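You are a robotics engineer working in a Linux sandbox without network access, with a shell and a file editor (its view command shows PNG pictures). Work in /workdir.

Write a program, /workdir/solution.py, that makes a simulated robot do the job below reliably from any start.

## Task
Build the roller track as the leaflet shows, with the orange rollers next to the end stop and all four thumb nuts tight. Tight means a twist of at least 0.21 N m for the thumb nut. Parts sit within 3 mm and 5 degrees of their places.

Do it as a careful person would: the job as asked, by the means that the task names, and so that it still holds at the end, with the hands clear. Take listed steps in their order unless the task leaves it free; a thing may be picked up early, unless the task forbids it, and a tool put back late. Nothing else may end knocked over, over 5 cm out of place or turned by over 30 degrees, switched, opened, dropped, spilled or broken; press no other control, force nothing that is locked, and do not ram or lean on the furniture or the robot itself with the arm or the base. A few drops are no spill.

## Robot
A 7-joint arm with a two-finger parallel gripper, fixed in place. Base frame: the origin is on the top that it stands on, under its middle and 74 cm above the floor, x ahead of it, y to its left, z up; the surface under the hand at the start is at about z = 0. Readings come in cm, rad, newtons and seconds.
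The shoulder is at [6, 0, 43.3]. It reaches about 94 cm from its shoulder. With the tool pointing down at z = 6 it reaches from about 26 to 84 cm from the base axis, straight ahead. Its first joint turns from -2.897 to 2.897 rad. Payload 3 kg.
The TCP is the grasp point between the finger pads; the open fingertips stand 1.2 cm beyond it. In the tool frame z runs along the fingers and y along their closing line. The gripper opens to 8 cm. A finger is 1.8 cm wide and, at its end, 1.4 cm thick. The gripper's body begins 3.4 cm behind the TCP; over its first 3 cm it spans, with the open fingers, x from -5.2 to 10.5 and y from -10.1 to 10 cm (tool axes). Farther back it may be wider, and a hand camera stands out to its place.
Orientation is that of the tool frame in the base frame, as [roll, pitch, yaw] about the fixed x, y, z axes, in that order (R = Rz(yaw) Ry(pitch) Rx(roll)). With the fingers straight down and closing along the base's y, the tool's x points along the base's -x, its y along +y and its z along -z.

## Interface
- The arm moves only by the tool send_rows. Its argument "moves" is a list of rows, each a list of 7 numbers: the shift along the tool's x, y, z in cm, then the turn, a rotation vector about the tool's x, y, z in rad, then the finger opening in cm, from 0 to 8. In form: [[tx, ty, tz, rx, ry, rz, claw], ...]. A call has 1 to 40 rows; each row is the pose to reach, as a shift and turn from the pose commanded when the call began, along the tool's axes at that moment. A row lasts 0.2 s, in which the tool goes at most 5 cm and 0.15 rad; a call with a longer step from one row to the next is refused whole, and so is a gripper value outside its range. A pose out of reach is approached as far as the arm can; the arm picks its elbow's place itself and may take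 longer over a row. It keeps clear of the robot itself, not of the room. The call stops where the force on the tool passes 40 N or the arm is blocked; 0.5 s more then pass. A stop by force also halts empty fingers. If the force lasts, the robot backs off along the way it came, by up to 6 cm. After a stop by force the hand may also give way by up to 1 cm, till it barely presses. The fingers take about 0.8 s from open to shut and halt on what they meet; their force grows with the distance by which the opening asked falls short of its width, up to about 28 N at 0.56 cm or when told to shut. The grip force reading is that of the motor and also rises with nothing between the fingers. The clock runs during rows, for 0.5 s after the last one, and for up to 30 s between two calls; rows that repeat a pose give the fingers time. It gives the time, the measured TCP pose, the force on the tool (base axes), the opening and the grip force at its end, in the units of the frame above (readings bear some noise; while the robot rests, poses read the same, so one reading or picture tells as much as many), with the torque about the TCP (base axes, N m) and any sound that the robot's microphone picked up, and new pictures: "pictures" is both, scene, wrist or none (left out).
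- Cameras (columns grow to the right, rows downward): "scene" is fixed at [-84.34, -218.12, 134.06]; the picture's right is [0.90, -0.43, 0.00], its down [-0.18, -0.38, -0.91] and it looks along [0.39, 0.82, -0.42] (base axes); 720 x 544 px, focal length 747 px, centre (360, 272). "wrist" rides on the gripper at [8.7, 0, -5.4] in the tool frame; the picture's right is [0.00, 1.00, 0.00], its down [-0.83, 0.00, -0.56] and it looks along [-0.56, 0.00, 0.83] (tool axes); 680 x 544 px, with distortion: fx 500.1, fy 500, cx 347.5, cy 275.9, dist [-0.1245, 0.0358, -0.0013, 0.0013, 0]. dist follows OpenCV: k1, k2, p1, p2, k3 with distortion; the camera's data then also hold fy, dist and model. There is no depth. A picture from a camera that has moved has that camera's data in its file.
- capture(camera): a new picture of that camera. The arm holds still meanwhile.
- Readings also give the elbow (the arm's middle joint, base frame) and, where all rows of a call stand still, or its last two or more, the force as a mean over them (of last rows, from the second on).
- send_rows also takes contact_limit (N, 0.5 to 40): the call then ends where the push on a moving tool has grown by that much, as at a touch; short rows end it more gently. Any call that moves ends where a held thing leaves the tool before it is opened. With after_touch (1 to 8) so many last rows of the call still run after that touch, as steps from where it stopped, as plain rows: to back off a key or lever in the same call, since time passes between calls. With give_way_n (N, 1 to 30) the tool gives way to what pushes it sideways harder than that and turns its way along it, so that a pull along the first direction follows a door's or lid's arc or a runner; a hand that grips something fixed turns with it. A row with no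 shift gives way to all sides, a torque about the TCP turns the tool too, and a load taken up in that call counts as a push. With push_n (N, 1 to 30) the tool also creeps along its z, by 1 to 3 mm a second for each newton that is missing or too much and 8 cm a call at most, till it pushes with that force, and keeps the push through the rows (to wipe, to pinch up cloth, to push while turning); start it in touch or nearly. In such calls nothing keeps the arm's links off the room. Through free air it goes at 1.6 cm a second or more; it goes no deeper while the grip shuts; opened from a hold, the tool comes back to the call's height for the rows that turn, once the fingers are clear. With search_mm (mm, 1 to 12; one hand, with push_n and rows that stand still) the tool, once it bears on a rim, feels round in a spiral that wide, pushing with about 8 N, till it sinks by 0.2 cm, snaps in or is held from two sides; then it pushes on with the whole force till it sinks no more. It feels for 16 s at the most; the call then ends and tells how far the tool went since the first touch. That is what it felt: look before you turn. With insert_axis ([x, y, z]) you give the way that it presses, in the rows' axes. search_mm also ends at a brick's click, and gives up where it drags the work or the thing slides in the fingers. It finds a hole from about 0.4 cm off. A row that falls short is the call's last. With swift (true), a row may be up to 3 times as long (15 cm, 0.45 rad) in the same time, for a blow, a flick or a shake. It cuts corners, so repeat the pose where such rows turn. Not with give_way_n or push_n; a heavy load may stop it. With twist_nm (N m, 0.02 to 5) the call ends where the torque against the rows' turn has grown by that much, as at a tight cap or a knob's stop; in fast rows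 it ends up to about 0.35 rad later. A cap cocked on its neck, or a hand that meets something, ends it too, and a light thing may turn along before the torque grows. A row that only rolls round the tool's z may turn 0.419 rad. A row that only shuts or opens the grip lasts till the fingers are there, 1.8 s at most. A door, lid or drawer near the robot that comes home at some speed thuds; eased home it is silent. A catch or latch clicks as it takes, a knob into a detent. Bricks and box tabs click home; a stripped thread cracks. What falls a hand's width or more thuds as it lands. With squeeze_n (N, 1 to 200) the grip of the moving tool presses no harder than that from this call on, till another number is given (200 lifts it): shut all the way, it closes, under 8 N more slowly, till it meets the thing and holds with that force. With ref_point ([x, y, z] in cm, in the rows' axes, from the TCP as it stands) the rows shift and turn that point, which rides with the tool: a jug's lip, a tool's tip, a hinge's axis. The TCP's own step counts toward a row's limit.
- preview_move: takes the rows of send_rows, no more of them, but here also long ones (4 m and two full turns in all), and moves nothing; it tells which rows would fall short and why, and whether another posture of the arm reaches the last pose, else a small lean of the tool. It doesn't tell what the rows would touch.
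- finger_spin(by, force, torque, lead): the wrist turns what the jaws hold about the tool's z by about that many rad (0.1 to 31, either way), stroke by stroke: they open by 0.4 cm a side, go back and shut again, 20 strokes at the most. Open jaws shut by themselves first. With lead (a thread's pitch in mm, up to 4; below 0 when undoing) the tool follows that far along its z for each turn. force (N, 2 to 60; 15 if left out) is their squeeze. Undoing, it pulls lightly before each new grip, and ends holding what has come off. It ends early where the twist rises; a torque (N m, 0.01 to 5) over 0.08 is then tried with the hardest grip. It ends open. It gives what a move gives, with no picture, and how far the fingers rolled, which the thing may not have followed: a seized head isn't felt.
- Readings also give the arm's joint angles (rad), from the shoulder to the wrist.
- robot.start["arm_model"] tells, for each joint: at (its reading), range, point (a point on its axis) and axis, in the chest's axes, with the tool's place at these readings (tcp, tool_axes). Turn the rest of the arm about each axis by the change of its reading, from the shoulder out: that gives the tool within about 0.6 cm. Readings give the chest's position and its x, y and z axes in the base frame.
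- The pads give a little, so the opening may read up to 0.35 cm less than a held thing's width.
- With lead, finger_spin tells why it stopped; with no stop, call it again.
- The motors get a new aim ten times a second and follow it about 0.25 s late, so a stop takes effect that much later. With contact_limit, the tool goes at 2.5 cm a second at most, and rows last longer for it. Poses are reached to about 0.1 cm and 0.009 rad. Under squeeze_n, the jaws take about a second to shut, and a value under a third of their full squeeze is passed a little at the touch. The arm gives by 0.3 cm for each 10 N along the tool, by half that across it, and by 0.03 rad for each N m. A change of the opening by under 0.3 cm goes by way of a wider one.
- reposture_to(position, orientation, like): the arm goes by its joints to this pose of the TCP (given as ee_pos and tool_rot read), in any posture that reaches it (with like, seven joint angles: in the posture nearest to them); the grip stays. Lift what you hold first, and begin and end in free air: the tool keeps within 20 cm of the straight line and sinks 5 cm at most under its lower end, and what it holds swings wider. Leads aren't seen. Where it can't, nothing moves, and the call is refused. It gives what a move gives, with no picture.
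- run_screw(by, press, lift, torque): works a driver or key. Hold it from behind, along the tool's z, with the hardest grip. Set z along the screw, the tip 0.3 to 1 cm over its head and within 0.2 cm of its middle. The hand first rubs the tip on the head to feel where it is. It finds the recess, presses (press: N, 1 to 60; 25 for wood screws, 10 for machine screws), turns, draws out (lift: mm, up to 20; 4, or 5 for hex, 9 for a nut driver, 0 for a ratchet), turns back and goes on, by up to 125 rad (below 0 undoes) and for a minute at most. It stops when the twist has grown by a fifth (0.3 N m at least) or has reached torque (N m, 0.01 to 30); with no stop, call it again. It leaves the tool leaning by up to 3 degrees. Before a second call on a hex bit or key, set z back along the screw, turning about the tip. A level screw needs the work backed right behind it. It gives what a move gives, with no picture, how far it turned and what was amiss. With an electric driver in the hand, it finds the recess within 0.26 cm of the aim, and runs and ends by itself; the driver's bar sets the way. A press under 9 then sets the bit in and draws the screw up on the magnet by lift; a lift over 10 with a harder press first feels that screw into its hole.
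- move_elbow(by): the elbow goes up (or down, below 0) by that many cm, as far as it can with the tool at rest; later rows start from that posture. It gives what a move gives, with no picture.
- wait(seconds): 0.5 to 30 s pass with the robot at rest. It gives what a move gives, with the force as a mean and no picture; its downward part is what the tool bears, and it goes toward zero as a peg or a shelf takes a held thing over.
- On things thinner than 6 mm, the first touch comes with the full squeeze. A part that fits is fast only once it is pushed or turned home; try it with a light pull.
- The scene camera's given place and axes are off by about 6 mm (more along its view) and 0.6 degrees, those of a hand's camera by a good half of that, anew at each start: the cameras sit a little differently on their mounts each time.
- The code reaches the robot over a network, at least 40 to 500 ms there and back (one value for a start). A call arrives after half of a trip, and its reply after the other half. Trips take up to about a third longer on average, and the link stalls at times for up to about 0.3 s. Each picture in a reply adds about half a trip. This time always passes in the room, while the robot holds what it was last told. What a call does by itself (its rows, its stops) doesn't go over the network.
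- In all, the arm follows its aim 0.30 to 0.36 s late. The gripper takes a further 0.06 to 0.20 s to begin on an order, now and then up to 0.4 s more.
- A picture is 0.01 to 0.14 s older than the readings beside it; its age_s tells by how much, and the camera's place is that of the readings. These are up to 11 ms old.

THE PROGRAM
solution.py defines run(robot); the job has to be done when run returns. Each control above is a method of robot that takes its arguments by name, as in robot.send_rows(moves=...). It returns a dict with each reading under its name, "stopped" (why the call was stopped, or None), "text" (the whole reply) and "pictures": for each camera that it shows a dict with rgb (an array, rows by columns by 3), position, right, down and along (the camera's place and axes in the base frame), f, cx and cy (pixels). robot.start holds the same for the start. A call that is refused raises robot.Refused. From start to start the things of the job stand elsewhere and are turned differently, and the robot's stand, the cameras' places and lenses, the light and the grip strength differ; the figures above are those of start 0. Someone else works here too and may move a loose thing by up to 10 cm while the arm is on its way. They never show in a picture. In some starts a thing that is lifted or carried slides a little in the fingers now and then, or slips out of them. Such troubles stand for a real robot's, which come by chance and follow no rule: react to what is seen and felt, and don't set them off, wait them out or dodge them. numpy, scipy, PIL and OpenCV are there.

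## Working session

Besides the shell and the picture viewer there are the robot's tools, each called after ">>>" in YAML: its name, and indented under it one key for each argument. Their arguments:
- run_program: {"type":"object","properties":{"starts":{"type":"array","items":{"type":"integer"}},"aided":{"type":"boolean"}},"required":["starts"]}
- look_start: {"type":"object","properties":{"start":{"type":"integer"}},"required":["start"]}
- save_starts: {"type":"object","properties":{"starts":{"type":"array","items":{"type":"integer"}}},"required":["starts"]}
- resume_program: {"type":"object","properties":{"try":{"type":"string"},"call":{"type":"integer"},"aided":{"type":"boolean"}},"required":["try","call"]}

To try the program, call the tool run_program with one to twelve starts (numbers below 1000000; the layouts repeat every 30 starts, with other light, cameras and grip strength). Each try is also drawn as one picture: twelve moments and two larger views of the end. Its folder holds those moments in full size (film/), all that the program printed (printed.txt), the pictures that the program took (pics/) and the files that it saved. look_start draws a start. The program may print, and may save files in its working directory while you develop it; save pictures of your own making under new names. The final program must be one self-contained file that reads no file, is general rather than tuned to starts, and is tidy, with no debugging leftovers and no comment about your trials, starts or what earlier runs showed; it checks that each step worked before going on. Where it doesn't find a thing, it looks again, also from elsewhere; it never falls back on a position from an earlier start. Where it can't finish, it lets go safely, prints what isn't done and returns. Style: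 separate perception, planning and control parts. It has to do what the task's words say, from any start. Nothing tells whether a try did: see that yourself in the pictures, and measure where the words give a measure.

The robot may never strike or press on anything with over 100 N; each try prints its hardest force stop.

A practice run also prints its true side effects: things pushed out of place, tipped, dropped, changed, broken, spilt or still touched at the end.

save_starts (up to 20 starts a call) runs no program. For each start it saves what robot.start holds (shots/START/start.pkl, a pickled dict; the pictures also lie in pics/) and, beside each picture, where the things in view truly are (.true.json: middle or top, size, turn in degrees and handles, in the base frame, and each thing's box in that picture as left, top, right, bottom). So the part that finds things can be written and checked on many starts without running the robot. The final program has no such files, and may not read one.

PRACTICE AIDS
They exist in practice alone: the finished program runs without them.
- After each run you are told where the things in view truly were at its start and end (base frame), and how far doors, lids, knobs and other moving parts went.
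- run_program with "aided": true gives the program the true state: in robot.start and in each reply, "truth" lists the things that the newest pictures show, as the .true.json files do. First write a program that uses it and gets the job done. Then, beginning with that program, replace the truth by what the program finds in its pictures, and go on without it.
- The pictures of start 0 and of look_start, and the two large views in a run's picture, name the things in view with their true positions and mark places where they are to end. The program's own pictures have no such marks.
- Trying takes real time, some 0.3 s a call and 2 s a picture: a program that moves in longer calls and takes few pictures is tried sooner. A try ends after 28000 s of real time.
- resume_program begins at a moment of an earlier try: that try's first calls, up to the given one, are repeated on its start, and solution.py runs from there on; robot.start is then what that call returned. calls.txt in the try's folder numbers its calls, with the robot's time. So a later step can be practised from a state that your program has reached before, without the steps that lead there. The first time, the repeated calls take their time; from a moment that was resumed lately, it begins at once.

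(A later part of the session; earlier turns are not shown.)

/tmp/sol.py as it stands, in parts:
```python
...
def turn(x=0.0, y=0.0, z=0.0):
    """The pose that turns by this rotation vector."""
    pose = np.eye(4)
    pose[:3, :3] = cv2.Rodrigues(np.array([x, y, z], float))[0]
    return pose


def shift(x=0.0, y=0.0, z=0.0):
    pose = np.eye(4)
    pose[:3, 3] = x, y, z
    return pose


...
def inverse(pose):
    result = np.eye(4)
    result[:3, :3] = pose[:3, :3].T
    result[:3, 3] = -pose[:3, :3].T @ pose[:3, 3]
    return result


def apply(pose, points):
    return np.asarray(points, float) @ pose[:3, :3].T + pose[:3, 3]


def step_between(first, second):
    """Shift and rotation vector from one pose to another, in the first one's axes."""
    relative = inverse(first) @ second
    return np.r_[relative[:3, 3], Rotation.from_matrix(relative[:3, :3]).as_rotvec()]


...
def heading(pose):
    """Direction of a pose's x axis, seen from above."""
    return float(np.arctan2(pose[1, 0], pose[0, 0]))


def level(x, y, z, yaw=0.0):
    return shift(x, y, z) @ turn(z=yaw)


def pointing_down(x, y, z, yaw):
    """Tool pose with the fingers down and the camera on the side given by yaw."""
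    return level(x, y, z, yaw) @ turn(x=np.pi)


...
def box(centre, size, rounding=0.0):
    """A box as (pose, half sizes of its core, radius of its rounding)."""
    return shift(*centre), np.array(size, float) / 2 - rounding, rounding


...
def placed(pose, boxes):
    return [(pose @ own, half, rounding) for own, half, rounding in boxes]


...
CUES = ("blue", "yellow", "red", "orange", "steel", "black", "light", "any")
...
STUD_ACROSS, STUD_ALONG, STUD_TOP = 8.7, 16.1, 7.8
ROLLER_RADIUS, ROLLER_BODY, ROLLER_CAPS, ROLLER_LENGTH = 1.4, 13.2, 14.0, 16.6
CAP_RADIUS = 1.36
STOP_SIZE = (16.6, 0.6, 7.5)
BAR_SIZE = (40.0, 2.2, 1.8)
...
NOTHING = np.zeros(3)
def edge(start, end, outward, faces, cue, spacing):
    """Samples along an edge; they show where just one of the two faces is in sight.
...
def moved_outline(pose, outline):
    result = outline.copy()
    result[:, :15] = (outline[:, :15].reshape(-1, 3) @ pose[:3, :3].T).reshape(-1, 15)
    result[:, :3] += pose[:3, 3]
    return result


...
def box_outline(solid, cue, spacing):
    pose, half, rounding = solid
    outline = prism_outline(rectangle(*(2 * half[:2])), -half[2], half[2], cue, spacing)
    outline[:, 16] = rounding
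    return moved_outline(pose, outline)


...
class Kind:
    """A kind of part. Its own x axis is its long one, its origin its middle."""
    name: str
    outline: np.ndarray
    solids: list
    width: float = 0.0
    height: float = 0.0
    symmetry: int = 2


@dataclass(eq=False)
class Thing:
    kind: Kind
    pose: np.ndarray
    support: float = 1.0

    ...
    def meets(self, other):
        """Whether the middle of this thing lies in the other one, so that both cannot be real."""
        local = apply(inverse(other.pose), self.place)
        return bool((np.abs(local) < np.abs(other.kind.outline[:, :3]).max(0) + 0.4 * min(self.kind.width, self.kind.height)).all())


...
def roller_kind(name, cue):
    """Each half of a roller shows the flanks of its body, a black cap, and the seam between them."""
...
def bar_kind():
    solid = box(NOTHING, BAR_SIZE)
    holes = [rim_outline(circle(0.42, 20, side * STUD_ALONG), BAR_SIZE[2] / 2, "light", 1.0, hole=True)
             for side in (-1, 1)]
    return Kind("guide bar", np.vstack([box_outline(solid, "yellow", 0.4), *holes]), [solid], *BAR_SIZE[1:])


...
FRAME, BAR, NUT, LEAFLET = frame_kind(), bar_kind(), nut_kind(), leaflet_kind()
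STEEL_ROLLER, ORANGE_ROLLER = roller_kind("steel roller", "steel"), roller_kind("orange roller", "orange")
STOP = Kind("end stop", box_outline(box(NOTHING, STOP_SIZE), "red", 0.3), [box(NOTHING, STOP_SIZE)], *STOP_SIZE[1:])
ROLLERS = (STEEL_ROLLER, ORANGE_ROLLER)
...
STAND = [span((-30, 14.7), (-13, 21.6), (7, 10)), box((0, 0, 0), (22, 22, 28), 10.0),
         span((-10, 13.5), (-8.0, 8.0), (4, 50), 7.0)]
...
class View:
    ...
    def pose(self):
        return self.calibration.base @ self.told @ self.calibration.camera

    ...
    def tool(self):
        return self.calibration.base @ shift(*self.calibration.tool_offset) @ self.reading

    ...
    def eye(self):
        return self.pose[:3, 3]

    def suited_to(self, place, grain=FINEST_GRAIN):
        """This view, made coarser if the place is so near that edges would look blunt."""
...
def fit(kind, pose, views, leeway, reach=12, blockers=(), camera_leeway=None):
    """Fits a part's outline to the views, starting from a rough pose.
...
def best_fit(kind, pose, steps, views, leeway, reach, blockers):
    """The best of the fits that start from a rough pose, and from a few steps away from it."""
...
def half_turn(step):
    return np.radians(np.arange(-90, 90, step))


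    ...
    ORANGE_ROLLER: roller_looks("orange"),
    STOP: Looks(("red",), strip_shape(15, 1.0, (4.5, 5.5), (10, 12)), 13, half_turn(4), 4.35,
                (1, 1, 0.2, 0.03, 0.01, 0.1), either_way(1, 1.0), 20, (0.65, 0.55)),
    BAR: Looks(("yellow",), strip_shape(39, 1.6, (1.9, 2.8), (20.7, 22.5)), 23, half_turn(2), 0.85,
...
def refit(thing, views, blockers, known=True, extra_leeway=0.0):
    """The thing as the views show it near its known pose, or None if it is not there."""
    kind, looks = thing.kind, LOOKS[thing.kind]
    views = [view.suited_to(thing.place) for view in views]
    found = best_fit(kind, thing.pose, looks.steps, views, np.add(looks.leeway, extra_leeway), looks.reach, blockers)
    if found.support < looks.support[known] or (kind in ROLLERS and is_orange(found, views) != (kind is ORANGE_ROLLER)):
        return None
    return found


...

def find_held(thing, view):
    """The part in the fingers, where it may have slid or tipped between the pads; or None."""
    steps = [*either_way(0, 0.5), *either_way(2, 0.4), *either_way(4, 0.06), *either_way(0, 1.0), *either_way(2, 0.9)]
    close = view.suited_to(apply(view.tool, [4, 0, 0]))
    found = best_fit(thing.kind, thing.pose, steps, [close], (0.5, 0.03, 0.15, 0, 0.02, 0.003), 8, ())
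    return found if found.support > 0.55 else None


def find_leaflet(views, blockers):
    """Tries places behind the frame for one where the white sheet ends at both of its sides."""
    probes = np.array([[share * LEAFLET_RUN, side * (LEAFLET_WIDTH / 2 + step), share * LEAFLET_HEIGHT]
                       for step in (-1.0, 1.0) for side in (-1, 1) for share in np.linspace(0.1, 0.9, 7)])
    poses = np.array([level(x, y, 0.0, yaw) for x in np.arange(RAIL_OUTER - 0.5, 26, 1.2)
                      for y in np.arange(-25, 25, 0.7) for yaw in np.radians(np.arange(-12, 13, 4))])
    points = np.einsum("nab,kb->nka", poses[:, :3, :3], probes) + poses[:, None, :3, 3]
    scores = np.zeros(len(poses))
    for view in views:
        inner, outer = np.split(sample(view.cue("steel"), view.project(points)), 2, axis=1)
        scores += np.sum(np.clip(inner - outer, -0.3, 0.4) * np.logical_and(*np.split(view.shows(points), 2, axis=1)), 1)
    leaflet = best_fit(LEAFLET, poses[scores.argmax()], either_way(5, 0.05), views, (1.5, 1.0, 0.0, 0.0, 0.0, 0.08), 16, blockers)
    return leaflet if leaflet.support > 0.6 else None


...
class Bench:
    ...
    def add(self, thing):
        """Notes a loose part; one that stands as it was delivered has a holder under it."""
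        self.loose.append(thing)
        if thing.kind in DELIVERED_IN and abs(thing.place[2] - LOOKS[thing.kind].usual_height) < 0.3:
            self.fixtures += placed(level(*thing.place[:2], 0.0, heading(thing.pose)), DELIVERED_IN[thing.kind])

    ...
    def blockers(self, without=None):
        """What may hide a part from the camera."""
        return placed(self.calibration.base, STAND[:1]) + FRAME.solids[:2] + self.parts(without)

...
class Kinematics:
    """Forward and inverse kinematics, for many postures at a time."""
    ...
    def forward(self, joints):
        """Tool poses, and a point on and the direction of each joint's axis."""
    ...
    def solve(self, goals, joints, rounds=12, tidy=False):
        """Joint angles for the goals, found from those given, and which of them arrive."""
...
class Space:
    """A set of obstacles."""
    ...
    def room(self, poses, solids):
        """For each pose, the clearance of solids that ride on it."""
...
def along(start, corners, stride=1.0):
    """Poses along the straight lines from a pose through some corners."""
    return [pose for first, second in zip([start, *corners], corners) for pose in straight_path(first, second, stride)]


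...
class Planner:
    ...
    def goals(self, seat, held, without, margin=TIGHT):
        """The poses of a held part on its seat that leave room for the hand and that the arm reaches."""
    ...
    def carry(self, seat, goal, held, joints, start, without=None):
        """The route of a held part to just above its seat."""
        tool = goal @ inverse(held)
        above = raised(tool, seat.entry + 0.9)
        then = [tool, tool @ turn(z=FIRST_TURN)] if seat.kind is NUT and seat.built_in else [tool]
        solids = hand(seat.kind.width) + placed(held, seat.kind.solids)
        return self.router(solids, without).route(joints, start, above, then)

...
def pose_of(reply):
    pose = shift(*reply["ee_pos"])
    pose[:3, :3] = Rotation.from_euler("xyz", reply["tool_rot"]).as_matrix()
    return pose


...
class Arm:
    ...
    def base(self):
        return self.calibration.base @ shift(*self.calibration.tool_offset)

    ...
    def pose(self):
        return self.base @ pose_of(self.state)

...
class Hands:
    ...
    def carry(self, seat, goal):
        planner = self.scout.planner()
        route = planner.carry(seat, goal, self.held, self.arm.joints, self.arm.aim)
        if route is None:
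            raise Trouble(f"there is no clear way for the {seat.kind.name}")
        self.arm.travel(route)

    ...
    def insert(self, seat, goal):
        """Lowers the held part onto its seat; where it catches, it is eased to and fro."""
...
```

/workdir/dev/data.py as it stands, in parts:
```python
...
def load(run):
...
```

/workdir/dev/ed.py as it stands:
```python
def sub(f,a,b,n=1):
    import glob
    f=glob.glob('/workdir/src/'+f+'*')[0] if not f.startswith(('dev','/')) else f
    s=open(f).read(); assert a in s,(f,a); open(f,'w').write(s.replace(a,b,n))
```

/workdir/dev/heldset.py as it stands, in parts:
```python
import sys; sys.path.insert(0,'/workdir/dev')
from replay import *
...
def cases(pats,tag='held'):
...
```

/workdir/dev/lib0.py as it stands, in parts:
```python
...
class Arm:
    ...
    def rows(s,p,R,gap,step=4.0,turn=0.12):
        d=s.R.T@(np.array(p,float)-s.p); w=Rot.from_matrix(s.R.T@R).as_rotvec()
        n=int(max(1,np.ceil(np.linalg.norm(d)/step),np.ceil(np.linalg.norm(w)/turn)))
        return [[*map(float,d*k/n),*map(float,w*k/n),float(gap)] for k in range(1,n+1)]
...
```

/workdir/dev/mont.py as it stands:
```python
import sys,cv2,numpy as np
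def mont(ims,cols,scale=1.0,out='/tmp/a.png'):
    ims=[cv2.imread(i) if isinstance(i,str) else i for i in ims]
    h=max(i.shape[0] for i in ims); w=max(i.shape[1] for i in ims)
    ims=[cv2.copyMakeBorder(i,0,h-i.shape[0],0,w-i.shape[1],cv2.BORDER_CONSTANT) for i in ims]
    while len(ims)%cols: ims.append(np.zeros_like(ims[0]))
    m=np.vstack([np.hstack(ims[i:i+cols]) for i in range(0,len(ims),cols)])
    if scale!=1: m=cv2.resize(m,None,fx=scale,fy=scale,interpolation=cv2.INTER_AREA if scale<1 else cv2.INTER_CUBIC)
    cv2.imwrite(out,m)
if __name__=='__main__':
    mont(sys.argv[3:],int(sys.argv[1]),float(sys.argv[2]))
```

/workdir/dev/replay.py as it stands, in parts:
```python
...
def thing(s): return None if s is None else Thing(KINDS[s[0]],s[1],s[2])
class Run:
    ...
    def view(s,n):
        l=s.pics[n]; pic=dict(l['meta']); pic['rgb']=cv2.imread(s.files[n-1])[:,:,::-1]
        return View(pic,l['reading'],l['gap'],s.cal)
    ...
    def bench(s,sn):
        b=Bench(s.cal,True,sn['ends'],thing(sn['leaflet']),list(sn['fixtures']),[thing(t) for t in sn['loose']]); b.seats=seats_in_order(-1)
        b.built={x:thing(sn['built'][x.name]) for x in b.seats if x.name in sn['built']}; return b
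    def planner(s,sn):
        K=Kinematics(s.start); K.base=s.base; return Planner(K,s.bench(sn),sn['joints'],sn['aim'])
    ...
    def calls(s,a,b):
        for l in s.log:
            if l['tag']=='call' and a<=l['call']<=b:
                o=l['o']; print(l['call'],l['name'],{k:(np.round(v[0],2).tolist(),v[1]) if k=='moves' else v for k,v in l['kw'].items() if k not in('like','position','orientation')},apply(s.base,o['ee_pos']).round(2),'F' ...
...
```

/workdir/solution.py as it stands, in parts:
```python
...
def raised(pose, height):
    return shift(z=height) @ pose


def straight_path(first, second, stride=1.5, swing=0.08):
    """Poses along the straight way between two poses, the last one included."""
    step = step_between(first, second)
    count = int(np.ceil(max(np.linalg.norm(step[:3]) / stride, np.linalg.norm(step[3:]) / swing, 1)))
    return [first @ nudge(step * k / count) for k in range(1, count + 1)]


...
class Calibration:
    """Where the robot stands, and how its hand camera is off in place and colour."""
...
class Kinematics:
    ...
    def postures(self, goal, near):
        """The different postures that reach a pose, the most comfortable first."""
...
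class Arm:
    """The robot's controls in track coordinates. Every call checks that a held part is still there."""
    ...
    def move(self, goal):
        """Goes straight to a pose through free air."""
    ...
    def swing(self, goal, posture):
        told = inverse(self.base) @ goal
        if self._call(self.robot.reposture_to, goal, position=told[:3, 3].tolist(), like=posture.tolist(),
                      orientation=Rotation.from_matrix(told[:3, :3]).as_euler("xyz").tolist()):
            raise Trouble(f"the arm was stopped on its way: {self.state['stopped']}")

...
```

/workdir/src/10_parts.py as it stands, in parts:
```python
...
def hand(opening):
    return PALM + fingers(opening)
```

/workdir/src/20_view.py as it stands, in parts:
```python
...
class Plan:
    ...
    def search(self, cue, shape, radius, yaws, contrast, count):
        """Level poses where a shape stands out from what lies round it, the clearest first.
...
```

```bash
cd /workdir; python - <<'EOF'
import sys,re; sys.path.insert(0,'/workdir/dev')
from ed import sub
sub('10','''    solid = box(NOTHING, BAR_SIZE)''','''    solid = box(NOTHING, BAR_SIZE, 0.07)''')
sub('10','''box_outline(box(NOTHING, STOP_SIZE), "red", 0.3), [box(NOTHING, STOP_SIZE)]''','''box_outline(box(NOTHING, STOP_SIZE, 0.12), "red", 0.25), [box(NOTHING, STOP_SIZE)]''')
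sub('10','1.4, 13.2, 14.0, 16.6','1.4, 13.1, 13.95, 16.6')
sub('10','''    symmetry: int = 2
''','''    symmetry: int = 2

    def from_close_by(self, origin=np.eye(4)):
        """This kind with its own axes at the given pose, and with any contrast taken for a grey edge."""
        outline = moved_outline(origin, self.outline)
        outline[outline[:, 15] >= CUES.index("steel"), 15] = CUES.index("any")
        return Kind(self.name, outline, placed(origin, self.solids))
''')
s=open('src/25_find.py').read()
a=s.index('def find_held'); b=s.index('def find_leaflet')
s=s[:a]+'''def find_held(kind, held, view):
    """A part's pose in the tool's axes, where it may have slid or tipped between the pads; or None."""
    shape, focus = kind.from_close_by(held), apply(view.tool, [4, 0, 0])
    coarse, fine = view.suited_to(focus), view.suited_to(focus, 55)
    leeway = (0.08, 0.05, 0.3, 0, 0, 0) if kind is NUT else (0.3, 0.03, 0.3, 0, 0.05, 0.003)
    slides = itertools.product((0, -0.6, 0.6), np.arange(-0.5, kind.height / 2 + 0.6, 0.5), (0, -0.08, 0.08, -0.18, 0.18))
    best = Thing(shape, view.tool, 0.0)
    for x, z, pitch in sorted(slides, key=lambda slide: np.abs(slide) @ (2, 1, 8)):
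        if kind is NUT and (x or pitch):
            continue
        rough = fit(shape, view.tool @ shift(x, 0, z) @ turn(y=pitch), [coarse], leeway, 10)
        if rough.support > 0.6:
            best = max(best, fit(shape, rough.pose, [fine], leeway, 5), key=lambda thing: thing.support)
        if best.support > 0.8:
            break
    return inverse(view.tool) @ best.pose @ held if best.support > 0.68 else None


'''+s[b:]
open('src/25_find.py','w').write(s)
sub('25','''    found = best_fit(kind, thing.pose, looks.steps, views, np.add(looks.leeway, extra_leeway), looks.reach, blockers)
''','''    found = best_fit(kind.from_close_by() if known else kind, thing.pose, looks.steps, views,
                     np.add(looks.leeway, extra_leeway), looks.reach, blockers)
    found.kind = kind
''')
sub('25','(1, 1, 0.2, 0.03, 0.01, 0.1)','(1, 1, 0.04, 0.03, 0.004, 0.1)')
sub('25','half_turn(4), 4.35','half_turn(4), 4.33')
EOF
cat > /tmp/t1.py <<'EOF'
import sys; sys.path.insert(0,'/workdir/dev')
from heldset import *
import sol
C=cases(['017*','018*']); rng=np.random.default_rng(0)
_f=sol.fit; cnt=[0,0]
def f2(*a,**k):
    r=_f(*a,**k); cnt[0]+=1
    if a[4]==5: cnt[1]=max(cnt[1],r.support)
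    return r
sol.fit=f2
for kind in (STOP,BAR,NUT,ORANGE_ROLLER,STEEL_ROLLER):
  for pert in (0,1):
    E=[];bad=[];t0=time.time();S=[]
    for c in [c for c in C if c['kind'] is kind][::(2 if pert and kind is STEEL_ROLLER else 1)]:
        v=c['v']; P=c['prior'].copy(); P[:3,3]=c['p']; held=inverse(v.tool)@P
        if c['name']=='018_20p27': held=c['sn']['before']
        if kind in (STOP,BAR,*ROLLERS): # level prior from the first look
            pass
        if pert: held=shift(rng.uniform(-.4,.4)*(kind is not NUT),0,-rng.uniform(0,min(kind.height/2,2.6)))@turn(y=rng.uniform(-.1,.1)*(kind is not NUT))@held
        cnt[:]=0,0; h=find_held(kind,held,v)
        if h is None: bad.append(c['name']+':None%.2f'%cnt[1]); continue
        f=v.tool@h; d=f[:3,3]-c['p']; e=[d@v.tool[:3,0],d[2],np.degrees(abs(np.arcsin(f[2,0])))-(c['tilt'] if kind in(STOP,BAR) else 0)]
        if abs(e[0])>.2 or abs(e[1])>.3 or abs(e[2])>2: bad.append(c['name']+str(np.round(e,2))+'%.2f'%cnt[1])
        else: E.append(e); S.append(cnt[1])
    E=np.array(E); print(kind.name,pert,len(E),'mean',E.mean(0),'sd',E.std(0),'max',np.abs(E).max(0),'sup %.2f %.2f'%(np.mean(S),min(S)),'%.1fs'%((time.time()-t0)/len(E)),bad)
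_b=sol.best_fit
def b2(*a):
    r=_b(*a); cnt[1]=r.support; return r
sol.best_fit=b2; sol.fit=_f
H=cases(['017*','018*'],'again')
for kind in (STOP,BAR,NUT,ORANGE_ROLLER,STEEL_ROLLER):
    E=[];S=[];bad=[]
    for c in [c for c in H if c['kind'] is kind]:
        b=c['r'].bench(c['sn']); t=Thing(kind,c['prior']); b.loose=[x for x in b.loose if not x.meets(t)]; b.built={k:x for k,x in b.built.items() if not x.meets(t)}
        f=refit(t,[c['v']],b.blockers())
        if f is None or np.linalg.norm(f.place-c['p'])>.25: bad.append(c['name']+' %.2f'%cnt[1]+(str((f.place-c['p']).round(2)) if f else '')); continue
        d=f.place-c['p']; E.append([d@c['v'].tool[:3,0],d@c['v'].tool[:3,1],d[2]]); S.append(cnt[1])
    E=np.array(E); print('hover',kind.name,len(E),'mean',E.mean(0),'sd',E.std(0),'max',np.abs(E).max(0),'sup %.2f %.2f'%(np.mean(S),min(S)),bad)
EOF
OMP_NUM_THREADS=1 python /tmp/t1.py
```

```text
end stop 0 14 mean [-0.06  0.07  0.09] sd [0.03 0.09 0.42] max [0.11 0.22 0.89] sup 0.99 0.92 0.1s ['018_1p55[-0.3   0.04 -1.48]0.90', '018_1p56:None0.00']
end stop 1 14 mean [-0.05  0.12 -0.03] sd [0.05 0.1  0.49] max [0.12 0.26 1.26] sup 0.99 0.92 0.1s ['018_1p55[-0.31  0.17 -1.22]0.89', '018_1p56:None0.00']
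guide bar 0 6 mean [ 0.01  0.07 -0.13] sd [0.02 0.04 0.45] max [0.02 0.12 0.93] sup 0.94 0.90 0.1s []
guide bar 1 6 mean [ 0.    0.06 -0.16] sd [0.02 0.07 0.48] max [0.02 0.16 0.95] sup 0.94 0.90 0.1s []
thumb nut 0 12 mean [-0.01  0.08  0.17] sd [0.01 0.04 0.15] max [0.04 0.14 0.46] sup 0.90 0.77 0.0s []
thumb nut 1 12 mean [0.01 0.08 0.17] sd [0.02 0.05 0.15] max [0.04 0.15 0.46] sup 0.89 0.76 0.0s []
orange roller 0 24 mean [-0.02  0.08  0.62] sd [0.04 0.04 0.34] max [0.08 0.15 1.26] sup 0.91 0.83 0.1s []
orange roller 1 24 mean [-0.02  0.08  0.64] sd [0.04 0.04 0.33] max [0.08 0.15 1.27] sup 0.91 0.83 0.1s []
steel roller 0 92 mean [-0.02  0.05  0.76] sd [0.03 0.07 0.44] max [0.11 0.19 1.85] sup 0.87 0.80 0.1s ['018_13p41[0.07 0.13 7.01]0.87', '018_20p27:None0.00']
steel roller 1 46 mean [-0.02  0.05  0.81] sd [0.03 0.07 0.35] max [0.1  0.18 1.59] sup 0.86 0.77 0.2s ['018_13p41[0.07 0.13 7.01]0.87']
hover end stop 10 mean [ 0.02 -0.    0.01] sd [0.05 0.03 0.04] max [0.09 0.05 0.1 ] sup 0.98 0.92 []
hover guide bar 5 mean [-0.02  0.03  0.01] sd [0.03 0.02 0.05] max [0.06 0.06 0.09] sup 1.00 1.00 []
hover thumb nut 10 mean [-0.01  0.02  0.04] sd [0.04 0.05 0.04] max [0.08 0.13 0.1 ] sup 0.99 0.96 ['017_13p45 0.33', '017_4p21 0.29']
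hover orange roller 24 mean [0.04 0.01 0.04] sd [0.04 0.03 0.05] max [0.1  0.08 0.14] sup 0.93 0.91 []
hover steel roller 95 mean [ 0.04 -0.    0.03] sd [0.03 0.04 0.06] max [0.11 0.17 0.22] sup 0.85 0.55 ['017_13p50 0.71[ 0.39 -0.01  0.13]', '017_13p54 0.67[ 0.47 -0.04  0.19]', '017_13p58 0.62[ 0.48 -0.01  0.18]', '017_13p62 0.65[ 0.49 -0.04  0.17]', '017_13p78 0.54[0.5  0.11 0.15]', '017_13p86 0.65[ 0.42 -0.03  0.15]', '018_13p42 0.48[ 0.35 -0.04  0.55]', '018_13p50 0.85[-0.56  0.04  0.2 ]', '018_20p34 0.83[-0.49  0.01  0.1 ]']
```

```bash
cd /workdir; python - <<'EOF'
import sys,re; sys.path.insert(0,'/workdir/dev')
from ed import sub
sub('10','"orange", "steel", "black", "light", "any")','"orange", "seam", "steel", "black", "light", "any")')
sub('10','(normal, NOTHING), "black", 0.25)','(normal, NOTHING), "seam", 0.25)')
sub('20','''                "light": lambda: light,
''','''                "seam": lambda: -light,
                "light": lambda: light,
''')
EOF
cat > /tmp/t2.py <<'EOF'
import sys; sys.path.insert(0,'/workdir/dev')
from heldset import *
import sol
C=[c for c in cases(['017*','018*']) if c['kind'] in ROLLERS and c['name'] not in('018_20p27','018_13p41','018_13p40')][::2]
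for body,caps,cr in ((13.1,13.95,1.36),(13.2,14,1.36),(13.2,14,1.33),(13.2,14,1.39),(13.1,14,1.36),(13.2,13.9,1.36),(13.15,13.95,1.38)):
    sol.ROLLER_BODY,sol.ROLLER_CAPS,sol.CAP_RADIUS=body,caps,cr
    K={k:roller_kind(k.name,k.name.split()[0]) for k in ROLLERS}; E=[];S=[]
    for c in C:
        v=c['v']; P=level(*c['p'],heading(v.tool)); sh=K[c['kind']].from_close_by()
        f=fit(sh,P,[v.suited_to(apply(v.tool,[4,0,0]),55)],(.3,.1,.3,0,.05,.003),6); d=f.place-c['p']
        E.append([d@v.tool[:3,0],d[2],np.degrees(np.arcsin(f.pose[2,0]))]); S.append(f.support)
    print(body,caps,cr,'mean',np.mean(E,0),'sd',np.std(E,0),'sup %.2f %.2f'%(np.mean(S),min(S)))
EOF
OMP_NUM_THREADS=1 python /tmp/t2.py
```

```text
13.1 13.95 1.36 mean [-0.02  0.06 -0.73] sd [0.04 0.05 0.38] sup 0.91 0.70
13.2 14 1.36 mean [-0.05  0.03 -0.3 ] sd [0.03 0.05 0.39] sup 0.91 0.76
13.2 14 1.33 mean [-0.03  0.04 -0.15] sd [0.03 0.05 0.38] sup 0.90 0.78
13.2 14 1.39 mean [-0.06  0.03 -0.42] sd [0.04 0.06 0.43] sup 0.84 0.64
13.1 14 1.36 mean [-0.04  0.08 -1.15] sd [0.04 0.05 0.38] sup 0.88 0.70
13.2 13.9 1.36 mean [-0.   -0.02  0.57] sd [0.03 0.06 0.4 ] sup 0.91 0.83
13.15 13.95 1.38 mean [-0.03  0.03 -0.37] sd [0.04 0.06 0.4 ] sup 0.87 0.77
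```

```bash
cd /workdir; python - <<'EOF'
import sys,re; sys.path.insert(0,'/workdir/dev')
from ed import sub
sub('10','1.4, 13.1, 13.95, 16.6','1.4, 13.2, 13.96, 16.6'); sub('10','CAP_RADIUS = 1.36','CAP_RADIUS = 1.35')
sub('10','box(NOTHING, STOP_SIZE, 0.12)','box(NOTHING, STOP_SIZE, 0.14)')
EOF
python - <<'EOF'
import sys; sys.path.insert(0,'/workdir/dev')
from replay import *
np.set_printoptions(precision=3)
r=Run('018_start13'); prev=None
for l in r.log:
    if l['tag']=='call' and 365<=l['call']<=383:
        o=l['o']; P=r.base@pose_of(o); G=pointing_down(8.7,11.5,0,np.pi/2); e=step_between(G,P)
        print(l['call'],np.round(l['kw']['moves'][0][:6],3) if 'moves' in l['kw'] else '',l['kw'].get('moves',[0,0])[1],'at',e[:3].round(2),e[3:],'far y %.2f'%apply(inverse(G)@P,[-27.6,0,0])[1],'T',o['torque'],np.array(o['joint angles'])[[0,2,4,6]])
# error statistics of one-row corrections
E=[]
for k in (4,13,12,20,1,9):
    r=Run('018_start%d'%k); prev=None
    for l in r.log:
        if l['tag']!='call': continue
        P=pose_of(l['o'])
        if l['name']=='send_rows' and l['kw']['moves'][1]==1 and prev is not None and len(l['kw'])==1: E.append(np.r_[l['kw']['moves'][0][:6],step_between(prev,P)])
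        prev=P
E=np.array(E); z=np.abs(E[:,:6]).sum(1)==0
print('zero rows moved',E[z,6:].std(0),z.sum()); F=E[~z]; print('asked',F[:,:6].std(0),'left',(F[:,6:]-F[:,:6]).std(0),'gain',[(F[:,k]@F[:,6+k]/(F[:,k]@F[:,k])).round(2) for k in range(6)])
EOF
```

```text
366 [-0.013  0.012  0.352  0.001  0.002 -0.002] 2 at [ 0.05 -0.08 -9.83] [-0.004 -0.002  0.002] far y -0.13 T [0.17, -0.01, -0.05] [-0.195  0.621 -0.995 -3.468]
367 [-0.023  0.057  0.029  0.004  0.002 -0.003] 1 at [-0.03 -0.02 -9.7 ] [ 0.006  0.002 -0.005] far y 0.13 T [0.11, 0.03, 0.01] [-0.206  0.627 -0.988 -3.489]
368 [ 0.057 -0.003 -0.101 -0.006 -0.002  0.004] 1 at [ 0.06  0.01 -9.83] [-0.004  0.002 -0.005] far y 0.16 T [0.14, 0.0, -0.03] [-0.199  0.621 -0.998 -3.477]
369 [-0.033 -0.033  0.028  0.004 -0.002  0.004] 1 at [ 0.07  0.01 -9.88] [-0.    -0.002  0.004] far y -0.09 T [0.2, -0.01, -0.02] [-0.201  0.625 -0.988 -3.475]
370 [-0.043 -0.032  0.079  0.     0.002 -0.005] 1 at [-0.04 -0.01 -9.8 ] [ 0.002  0.002 -0.003] far y 0.08 T [0.17, 0.0, 0.02] [-0.206  0.627 -0.99  -3.485]
371 [ 0.06  -0.007  3.599 -0.002 -0.002  0.002] 24 at [ 0.06 -0.01 -8.18] [ 0.006 -0.009 -0.   ] far y -0.00 T [0.17, -0.03, 0.02] [-0.169  0.59  -1.023 -3.454]
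372 [0. 0. 0. 0. 0. 0.] 22 at [-0.03  0.03 -7.99] [ 0.005 -0.01   0.004] far y -0.07 T [-0.18, 0.03, -0.11] [-0.168  0.586 -1.025 -3.451]
373 [0. 0. 0. 0. 0. 0.] 38 at [-0.02  0.04 -7.9 ] [ 0.004 -0.011 -0.   ] far y 0.05 T [-0.23, 0.05, -0.09] [-0.166  0.585 -1.03  -3.451]
374 [ 0.019 -0.072 -2.602 -0.004  0.011 -0.001] 3 at [ -0.07  -0.13 -10.44] [-0.002  0.009 -0.003] far y -0.04 T [0.16, 0.01, -0.01] [-0.222  0.642 -0.984 -3.491]
376 [-0.001  0.025  0.551  0.     0.009  0.   ] 2 at [ 0.01  0.04 -9.84] [-0.     0.017 -0.003] far y 0.13 T [0.18, 0.0, -0.01] [-0.215  0.63  -0.997 -3.485]
377 [-0.01  -0.069 -0.092  0.    -0.005  0.001] 1 at [-0.11  0.   -9.99] [-0.002  0.017 -0.003] far y 0.09 T [0.13, -0.03, -0.02] [-0.22   0.632 -0.995 -3.487]
378 [ 0.108 -0.029  0.06   0.002 -0.005  0.001] 1 at [ 0.02 -0.09 -9.92] [-0.002  0.011 -0.003] far y 0.00 T [0.21, 0.03, 0.0] [-0.211  0.63  -0.997 -3.48 ]
379 [-0.021  0.061 -0.012  0.002  0.001  0.001] 1 at [ 0.02 -0.09 -9.9 ] [ 0.     0.011 -0.003] far y 0.00 T [0.14, -0.01, 0.01] [-0.211  0.63  -0.997 -3.48 ]
380 [-0.021  0.061 -0.033 -0.     0.001  0.001] 1 at [ 0.06  0.03 -9.91] [ 0.     0.011 -0.003] far y 0.12 T [0.18, 0.0, -0.03] [-0.211  0.632 -0.993 -3.484]
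381 [-0.101 -0.058  3.577 -0.     0.001  0.001] 24 at [ 0.03 -0.04 -7.38] [0.    0.    0.002] far y -0.09 T [0.11, -0.02, 0.05] [-0.159  0.571 -1.051 -3.433]
382 [0. 0. 0. 0. 0. 0.] 22 at [ 0.04 -0.07 -7.36] [ 0.002  0.002 -0.   ] far y -0.06 T [-0.28, 0.08, 0.04] [-0.161  0.572 -1.051 -3.435]
383 [0. 0. 0. 0. 0. 0.] 38 at [ 0.04 -0.08 -7.34] [0.002 0.    0.007] far y -0.26 T [-0.27, 0.03, -0.15] [-0.161  0.572 -1.051 -3.428]
zero rows moved [0.031 0.025 0.034 0.002 0.002 0.002] 141
asked [0.063 0.061 0.062 0.003 0.003 0.003] left [0.051 0.052 0.049 0.004 0.004 0.003] gain [np.float64(1.28), np.float64(1.23), np.float64(1.23), np.float64(1.43), np.float64(1.38), np.float64(1.48)]
```

```bash
cd /workdir; python - <<'EOF'
import sys; sys.path.insert(0,'/workdir/dev')
from replay import *
r=Run('018_start12'); sn=[s for s in r.snaps if s['tag']=='trouble'][0]; P=r.planner(sn); K=P.kinematics
print(sn['joints'],sn['pose'][:3,3],K.low,K.high)
seat=P.bench.seats[10]
for g in P.goals(seat,sn['held'],None):
    rt=P.carry(seat,g,sn['held'],sn['joints'],sn['aim'])
    if rt:
        for l in rt.legs:
            print(l.pose[:3,3],heading(l.pose),l.posture)
            if l.posture is not None:
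                T=K.forward(np.linspace(sn['joints'],l.posture,9))[0]; print(T[:,:3,3].T, np.arccos(-T[:,2,2]))
print(open(r.dir+'/calls.txt').read()[-600:])
print('all swings'); 
for k in (4,13,12,20,1,9):
    r=Run('018_start%d'%k); K=Kinematics(r.start); q=np.array(r.start['joint angles']); out=[]
    for l in r.log:
        if l['tag']!='call': continue
        q2=np.array(l['o']['joint angles'])
        if l['name']=='reposture_to':
            T=K.forward(np.linspace(q,q2,20))[0][:,:3,3]; dev=np.linalg.norm(T-np.linspace(T[0],T[-1],20),axis=1).max()
            out.append('(dev %.0f sink %.1f dq %.1f)'%(dev,min(T[0,2],T[-1,2])-T[:,2].min(),np.abs(q2-q).max()))
        q=q2
    print(k,*out)
r=Run('018_start20'); r.calls(348,353)
for l in r.log:
    if l['tag']=='call' and l['call'] in(350,353): print(l['o']['text'][:900])
EOF
```

```text
[ 0.81  0.24 -0.85  2.58 -2.7  -0.43 -1.23] [-17.82  11.26  20.2 ] [-2.86 -1.73 -2.86  0.1  -2.86 -0.58 -3.65] [2.86 1.73 2.86 3.04 2.86 3.12 2.08]
[-17.73  11.39  20.28] 1.5963008408053652 None
[ 8.7  11.42 13.85] 1.5707475797445116 [-1.23  0.64  0.78  2.32 -0.95  0.54 -3.6 ]
[[-17.8  -14.98 -11.48  -7.59  -3.63   0.11   3.43   6.27   8.7 ]
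 [ 11.18  14.19  16.34  17.49  17.6   16.81  15.33  13.46  11.42]
 [ 20.2   17.73  15.45  13.49  11.98  11.05  10.9   11.74  13.85]] [0.   0.11 0.19 0.25 0.27 0.26 0.21 0.13 0.  ]
[ 8.7  11.42 10.85] 1.5707475797445116 None
[-17.73  11.39  20.28] 1.5963008408053652 None
[-10.64  10.03  20.28] 1.5963008408053652 None
[  8.7  -11.42  25.85] -1.5708450738452815 [-0.96  0.    0.15  2.58 -0.    0.56 -1.59]
[[-17.8  -14.3   -8.2   -1.05   5.36   9.68  11.33  10.65   8.7 ]
 [ 11.18  15.63  17.79  16.69  12.4    5.97  -1.07  -7.19 -11.42]
 [ 20.2   19.96  20.88  22.36  23.83  24.93  25.52  25.73  25.85]] [0.   0.19 0.33 0.42 0.45 0.41 0.32 0.18 0.  ]
[  8.7  -11.42  10.85] -1.5708450738452815 None
 send_rows
307 481.9 s send_rows
308 487.7 s send_rows
309 489.4 s send_rows
310 490.7 s send_rows
311 490.8 s capture
312 493.0 s send_rows
313 494.3 s send_rows
314 495.8 s send_rows
315 500.3 s send_rows
316 501.6 s send_rows
317 504.5 s send_rows
318 504.6 s capture
319 513.7 s send_rows
320 518.0 s reposture_to
321 518.1 s capture
322 519.5 s send_rows
323 520.4 s send_rows
324 521.4 s send_rows
325 522.3 s send_rows
326 523.2 s send_rows
327 525.5 s send_rows
328 527.0 s send_rows
329 528.1 s send_rows
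330 529.2 s send_rows
331 530.3 s send_rows
332 530.4 s capture
333 533.2 s send_rows

all swings
4 (dev 7 sink 0.0 dq 3.1)
13 (dev 5 sink 0.0 dq 1.5) (dev 8 sink 0.0 dq 3.1) (dev 8 sink 0.0 dq 2.2) (dev 3 sink 0.5 dq 0.8)
12 (dev 8 sink 0.0 dq 3.0) (dev 18 sink 0.0 dq 2.3)
20 (dev 36 sink 0.0 dq 2.1) (dev 16 sink 0.0 dq 2.2)
1 (dev 5 sink 3.2 dq 2.4) (dev 6 sink 0.0 dq 3.9) (dev 29 sink 0.0 dq 2.1) (dev 8 sink 0.0 dq 2.4) (dev 16 sink 0.7 dq 2.1)
9 (dev 8 sink 0.0 dq 3.0) (dev 18 sink 0.1 dq 2.3)
348 send_rows {'moves': ([0.0, 0.0, 0.0, 0.0, 0.0, 0.0, 0.0], 1)} [ 4.99 -0.21 39.78] F [0.6, -0.4, 0.4] T [-0.02, 0.04, -0.01] gap 0.0 None
349 reposture_to {} [-11.68  -2.61  10.87] F [-0.8, 0.4, 0.0] T [-0.02, 0.03, 0.03] gap 0.0 None
350 send_rows {'moves': ([-7.79, -0.16, 0.0, -0.0, 0.0, 0.0, 0.0], 4)} [-18.98  -3.    10.96] F [-0.4, -0.5, -0.4] T [0.01, -0.01, 0.01] gap 0.0 None
351 send_rows {'moves': ([-0.48, -0.1, 0.08, -0.0, -0.0, -0.0, 0.0], 2)} [-18.97  -3.    10.96] F [0.0, 0.4, 0.0] T [0.01, -0.04, -0.02] gap 0.0 None
353 send_rows {'moves': ([-0.55, 0.04, 7.41, -0.0, -0.0, -0.0, 0.0], 4)} [-18.94  -3.01   9.52] F [0.1, -0.1, -1.0] T [0.01, 0.02, -0.01] gap 0.0 None
t: 649.9
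ee_pos: [21.03, -3.56, 11.13]
tool_rot: [-3.141, -0.002, 0.063]
force: [-0.4, -0.5, -0.4]
torque: [0.01, -0.01, 0.01]
finger_gap: 0.0
finger_force: 31.0
joint angles: [-0.82, 0.319, 0.225, 2.934, -2.562, 0.127, -1.244]
elbow: [19.6, -11.45, 70.77]
out of reach, approached as far as the arm can: row 4 (row 4: the arm would meet the robot's body; short by 0.5 cm and 0.0 rad)
joints allow a turn about the tool's z of: [1.047, -0.175]
chest position: [0.01, -0.01, 43.3]
chest axes: [[1.0, 0.0, 0.0], [0.0, 1.0, 0.0], [0.0, 0.0, 1.0]]
t: 653.2
ee_pos: [21.07, -3.57, 9.69]
tool_rot: [-3.141, 0.0, 0.063]
force: [0.1, -0.1, -1.0]
torque: [0.01, 0.02, -0.01]
finger_gap: 0.0
finger_force: 31.0
joint angles: [-0.841, 0.393, 0.243, 2.909, -2.59, 0.176, -1.222]
elbow: [20.54, -13.16, 69.41]
out of reach, approached as far as the arm can: row 2 (row 2: the arm would meet the robot's body; short by 2.3 cm and 0.0 rad)
joints allow a turn about the tool's z of: [1.047, -0.175]
chest position: [0.01, -0.01, 43.3]
chest axes: [[1.0, 0.0, 0.0], [0.0, 1.0, 0.0], [0.0, 0.0, 1.0]]
```

```bash
cd /workdir; cat src/[0-5]*.py > solution.py; cat >> solution.py <<'EOF'
import pickle
def run(robot):
    arm=Arm(robot,Calibration()); K=Kinematics(robot.start); log=[]
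    arm.move(raised(arm.aim,10))
    for flip in (0,1,-1):
        G=pointing_down(30,0,24,np.pi if not flip else 0.0)
        qs=[q for q in K.postures(G,arm.joints) if (abs(q[4])<1.5 if not flip else q[4]*flip>1.5)]
        if not qs: print('none',flip); continue
        try: arm.swing(G,qs[0])
        except Trouble as e: print(e); continue
        for y,z,yaw,lean in itertools.product((-14,-7,0,7,14,22),(2,10),np.arange(8)*np.pi/4,(0,0.3)):
            if lean and yaw%(np.pi/2)>.1: continue
            R=turn(y=lean)@pointing_down(0,0,0,yaw)
            P=[shift(x,y,z)@R for x in np.arange(34,9,-1.0)]
            path=straight_path(arm.aim,P[0],4,.25)
            if len(path)>15: continue
            o=robot.preview_move(moves=[[*map(float,step_between(arm.aim,p)),0.0] for p in path+P])
            log.append((flip,y,z,yaw,lean,len(path),o['text'],arm.joints,path+P))
    pickle.dump(log,open('log.pkl','wb'))
EOF
```

```text
(no output)
```

>>> run_program:
  starts: [20]
  aided: true

```text
start 20: the program ran to its end; ended at 2 s after 1 calls; force stops 0; side effects: none; picture: runs/019_start20/film.png
truly, at the start (base frame, cm): steel roller middle [40.5, 44.7, 2.4], turned -90.0 degrees; steel roller middle [40.5, 35.9, 2.4], turned -90.0 degrees; steel roller middle [40.5, 31.4, 2.4], turned -90.0 degrees; steel roller middle [40.5, 27.1, 2.4], turned -90.0 degrees; steel roller middle [40.5, -29.3, 2.4], turned -90.0 degrees; steel roller middle [40.5, -38.1, 2.4], turned -90.0 degrees; steel roller middle [40.5, -42.5, 2.4], turned -90.0 degrees; brake roller middle [40.5, 40.2, 2.4], turned -90.0 degrees; brake roller middle [40.5, -33.8, 2.4], turned -90.0 degrees; red end stop middle [25.5, -34.6, 4.4], turned 0.0 degrees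; yellow guide bar middle [20.3, 0.5, 0.9], turned -86.0 degrees; yellow guide bar middle [26.4, -4.7, 0.9], turned -87.0 degrees; thumb nut middle [26.3, 36.8, 0.8], turned 68.0 degrees; thumb nut middle [45.0, 9.7, 0.8], turned 115.0 degrees
truly, at the end (base frame, cm): steel roller middle [40.5, 44.7, 2.4], turned -90.0 degrees; steel roller middle [40.5, 35.9, 2.4], turned -90.0 degrees; steel roller middle [40.5, 31.4, 2.4], turned -90.0 degrees; steel roller middle [40.5, 27.1, 2.4], turned -90.0 degrees; steel roller middle [40.5, -29.3, 2.4], turned -90.0 degrees; steel roller middle [40.5, -38.1, 2.4], turned -90.0 degrees; steel roller middle [40.5, -42.5, 2.4], turned -90.0 degrees; brake roller middle [40.5, 40.2, 2.4], turned -90.0 degrees; brake roller middle [40.5, -33.8, 2.4], turned -90.0 degrees; red end stop middle [25.5, -34.6, 4.4], turned 0.0 degrees; yellow guide bar middle [20.3, 0.5, 0.9], turned -86.0 degrees; yellow guide bar middle [26.4, -4.7, 0.9], turned -87.0 degrees; thumb nut middle [26.3, 36.8, 0.8], turned 68.0 degrees; thumb nut middle [45.0, 9.7, 0.8], turned 115.0 degrees
none 0
none 1
none -1
```

```bash
cd /workdir; sed -i 's/G=pointing_down(30,0,24,np.pi if not flip else 0.0)/G=pointing_down(30 if flip else 40,0,17,np.pi if not flip else -flip*1.0); print(np.round(K.postures(G,arm.joints),1).tolist())/; s/arm.move(raised(arm.aim,10))/arm.move(raised(arm.aim,3))/' solution.py
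```

```text
(no output)
```

>>> run_program:
  starts: [20]
  aided: true

```text
start 20: the program ran to its end; ended at 162 s after 436 calls; force stops 0; side effects: none; picture: runs/020_start20/film.png
truly, at the start (base frame, cm): steel roller middle [40.5, 44.7, 2.4], turned -90.0 degrees; steel roller middle [40.5, 35.9, 2.4], turned -90.0 degrees; steel roller middle [40.5, 31.4, 2.4], turned -90.0 degrees; steel roller middle [40.5, 27.1, 2.4], turned -90.0 degrees; steel roller middle [40.5, -29.3, 2.4], turned -90.0 degrees; steel roller middle [40.5, -38.1, 2.4], turned -90.0 degrees; steel roller middle [40.5, -42.5, 2.4], turned -90.0 degrees; brake roller middle [40.5, 40.2, 2.4], turned -90.0 degrees; brake roller middle [40.5, -33.8, 2.4], turned -90.0 degrees; red end stop middle [25.5, -34.6, 4.4], turned 0.0 degrees; yellow guide bar middle [20.3, 0.5, 0.9], turned -86.0 degrees; yellow guide bar middle [26.4, -4.7, 0.9], turned -87.0 degrees; thumb nut middle [26.3, 36.8, 0.8], turned 68.0 degrees; thumb nut middle [45.0, 9.7, 0.8], turned 115.0 degrees
truly, at the end (base frame, cm): steel roller middle [40.5, 44.7, 2.4], turned -90.0 degrees; steel roller middle [40.5, 35.9, 2.4], turned -90.0 degrees; steel roller middle [40.5, 31.4, 2.4], turned -90.0 degrees; steel roller middle [40.5, 27.1, 2.4], turned -90.0 degrees; steel roller middle [40.5, -29.3, 2.4], turned -90.0 degrees; steel roller middle [40.5, -38.1, 2.4], turned -90.0 degrees; steel roller middle [40.5, -42.5, 2.4], turned -90.0 degrees; brake roller middle [40.5, 40.2, 2.4], turned -90.0 degrees; brake roller middle [40.5, -33.8, 2.4], turned -90.0 degrees; red end stop middle [25.5, -34.6, 4.4], turned 0.0 degrees; yellow guide bar middle [20.3, 0.5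, 0.9], turned -86.0 degrees; yellow guide bar middle [26.4, -4.7, 0.9], turned -87.0 degrees; thumb nut middle [26.3, 36.8, 0.8], turned 68.0 degrees; thumb nut middle [45.0, 9.7, 0.8], turned 115.0 degrees; track leaflet middle [61.2, -6.5, 13.3], turned -92.0 degrees
[[0.0, 0.1, -0.0, 2.9, 0.0, 0.2, -0.0], [-0.4, 0.4, 0.5, 2.4, 2.6, -0.5, -2.6]]
[[-0.5, 0.2, 0.6, 2.7, 2.7, -0.3, 1.6], [0.5, 0.2, -0.6, 2.7, -2.7, -0.3, 0.4]]
[[-0.5, 0.2, 0.6, 2.7, 2.7, -0.3, -0.4], [0.5, 0.2, -0.6, 2.7, -2.7, -0.3, -1.6]]
```

```bash
cd /workdir; cat > /tmp/t3.py <<'EOF'
import sys,re,collections; sys.path.insert(0,'/workdir/dev')
from data import *
L=pickle.load(open('runs/020_start20/log.pkl','rb')); st=pickle.load(open('shots/20/start.pkl','rb')); K=Kinematics(st)
print(L[0][6][:500]); why=collections.Counter(); rows=[]
for flip,y,z,yaw,lean,n,text,q,path in L:
    m=re.search(r'row (\d+): ([^;)]*)',text)
    if not m: why['none']+=1; continue
    k=int(m.group(1)); why[m.group(2)]+=1
    if k>n and 'body' in m.group(2):
        P=path[k-1]; ok=path[k-2]
        qs=q
        for p in along(path[0],path[1:k],2.5): qs=K.solve(p[None],qs[None])[0][0]
        S=Space(STAND); rows.append((flip,y,z,round(np.degrees(yaw)),lean,P[0,3],*[Space([s]).room([P],hand(0))[0] for s in STAND],P,qs))
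print(why)
pickle.dump(rows,open('/tmp/rows.pkl','wb'))
for lean in (0,.3):
  for z in (2,10):
    print('lean',lean,'z',z)
    for yaw in range(0,360,45):
        out=[]
        for y in (-14,-7,0,7,14,22):
            out.append('/'.join('%d:%.1f'%(r[5],min(r[6:9])) for r in rows if r[1:5]==(y,z,yaw,lean)).ljust(22))
        if ''.join(out).strip(): print('%4d'%yaw,*out)
EOF
python /tmp/t3.py
```

```text
would fall short: row 29, 30, 31, 32, 33, 34, 35, 36, 37, 38 (row 29: the arm would meet the robot's body; short by 1.1 cm and 0.0 rad; no clear posture reaches the last pose from here)
Counter({"the arm would meet the robot's body": 325, 'joint 5, 7 at its end (1 is at the shoulder': 78, 'joint 4, 6 at its end (1 is at the shoulder': 14, 'joint 5, 6 at its end (1 is at the shoulder': 6, 'joint 6 at its end (1 is at the shoulder': 5, 'none': 2, 'joint 4, 7 at its end (1 is at the shoulder': 1, 'joint 5, 6, 7 at its end (1 is at the shoulder': 1})
lean 0 z 2
   0 19:-0.9/19:-0.9/19:-0.9 19:-0.9/19:-0.9/19:-0.9 20:0.1/20:0.1/20:0.1   20:0.1/19:-0.9/19:-0.9 19:-0.9/19:-0.9/19:-0.9 20:0.1/19:-0.9/19:-0.9
  45 22:-2.0/22:-2.0        23:-1.1/23:-1.1/23:-1.1 23:-1.1/23:-1.1/23:-1.1 22:-2.0/22:-2.0/22:-2.0 22:-2.0/22:-2.0/22:-2.0 19:-1.2/19:-1.2/19:-1.2
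  90 24:-0.8/24:-0.8        24:-0.8/24:-0.8/24:-0.8 24:-0.8/24:-0.8/24:-0.8 24:-0.8/24:-0.8/24:-0.8 24:-0.8/24:-0.8/24:-0.8 24:-0.8/24:-0.8/24:-0.8
 135 23:-0.6                23:-1.1/23:-1.1        23:-1.1/23:-1.1        23:-1.1/23:-1.1        23:-1.1                22:-2.0/22:-2.0       
 180 25:-0.3                25:-0.3                25:-0.3/25:-0.3        25:-0.3/25:-0.3        25:-0.3/25:-0.3        25:-0.3/25:-0.3       
 225 22:-2.0                22:-2.0                23:-1.1                23:-1.1                                       23:-0.6/23:-0.6       
 270 24:-0.8/24:-0.8/24:-0.8 24:-0.8/24:-0.8/24:-0.8 25:0.1/25:0.1/25:0.1   24:-0.8/24:-0.8        24:-0.8/24:-0.8        24:-0.8/24:-0.8       
 315 19:-1.2/19:-1.2/19:-1.2 22:-2.0/22:-2.0/22:-2.0 22:-2.0/22:-2.0/22:-2.0 22:-2.0/22:-2.0/22:-2.0 22:-2.0/22:-2.0/22:-2.0 22:-2.0/22:-2.0/22:-2.0
lean 0 z 10
   0 16:-0.1/16:-0.1/16:-0.1 19:0.2/18:-0.7/18:-0.7 21:1.5/21:1.5/21:1.5   19:0.2/19:0.2/19:0.2   16:-0.1/16:-0.1/16:-0.1 15:-0.6/15:-0.6/15:-0.6
  45 19:0.9/19:0.9/19:0.9   24:1.1/23:0.1          23:1.1/23:1.1/22:0.2   19:0.4/20:1.2/20:1.2   18:1.7/19:2.5/18:1.7   12:-1.2/12:-1.2/12:-1.2
  90 17:0.9/17:0.9          23:-0.1/24:0.9         25:1.3/25:1.3          24:0.9/24:0.9          20:3.0                 20:3.0/19:2.4/19:2.4  
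 135 20:1.1                 24:1.6                 22:0.2/22:0.2          24:1.1                 20:1.6                 18:1.7/19:2.5         
 180 16:-0.1                24:1.0                 26:1.9                 25:1.9                 17:0.8/17:0.8          15:-0.6/15:-0.6       
 225 19:0.9                 23:0.1                 22:0.2                 24:1.6                                        12:-1.2/12:-1.2       
 270 17:0.9/25:3.0          23:-0.1/23:-0.1/29:3.0 26:2.3/26:2.3/26:2.3   24:0.9/29:3.0          20:3.0/26:3.0          20:3.0/19:2.4         
 315 12:-0.6/12:-0.6/12:-0.6 19:0.4/19:0.4/19:0.4   21:-0.6/21:-0.6/21:-0.6 24:1.1/23:0.1/24:1.1   21:2.3/21:2.3/26:3.0   18:1.7/19:2.5         
lean 0.3 z 2
   0 18:-0.4/18:-0.4/18:-0.4 18:-0.4/18:-0.4/18:-0.4 18:-0.4/18:-0.4/18:-0.4 18:-0.4/18:-0.4/18:-0.4 18:-0.4/18:-0.4/18:-0.4 18:-0.4/18:-0.4/18:-0.4
  90 22:-1.2/22:-1.2/22:-1.2 22:-1.4/22:-1.4/22:-1.4 22:-1.4/22:-1.4/22:-1.4 22:-1.4/22:-1.4/22:-1.4 22:-1.4/22:-1.4/22:-1.4 22:-1.4/22:-1.4/22:-1.4
 180 22:-0.5                22:-0.5                23:-0.2/22:-0.5        22:-0.5/22:-0.5        22:-0.5/22:-0.5        22:-0.5/22:-0.5       
 270 22:-1.2/22:-1.2/22:-1.2 22:-1.4/22:-1.4/22:-1.4 22:-1.4/22:-1.4/22:-1.4 22:-1.4/22:-1.4        22:-1.4/22:-1.4        22:-1.4/22:-1.4       
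lean 0.3 z 10
   0 16:0.1/15:-0.4/15:-0.4 20:3.0/17:0.6/17:0.6   21:3.0/19:1.8/19:1.8   21:3.0/18:1.5/18:1.5   15:-0.9/15:-0.9/15:-0.9 15:-0.9               
  90 14:0.1/14:0.1/17:0.7   22:0.9/21:-0.0/22:0.9  24:1.8/24:1.8/24:1.8   22:0.9/22:0.9/22:0.9   19:2.6/19:2.6/19:2.6   19:2.6                
 180 15:-0.4                21:0.1                 23:0.9/23:0.9          22:0.9/22:0.9          15:-0.9/15:-0.9        15:-0.9               
 270 16:0.1                 21:-0.0/21:-0.0/21:-0.0 24:1.8/24:1.8/24:1.8   22:0.9/22:0.9          19:2.6/19:2.6          19:2.6                
```

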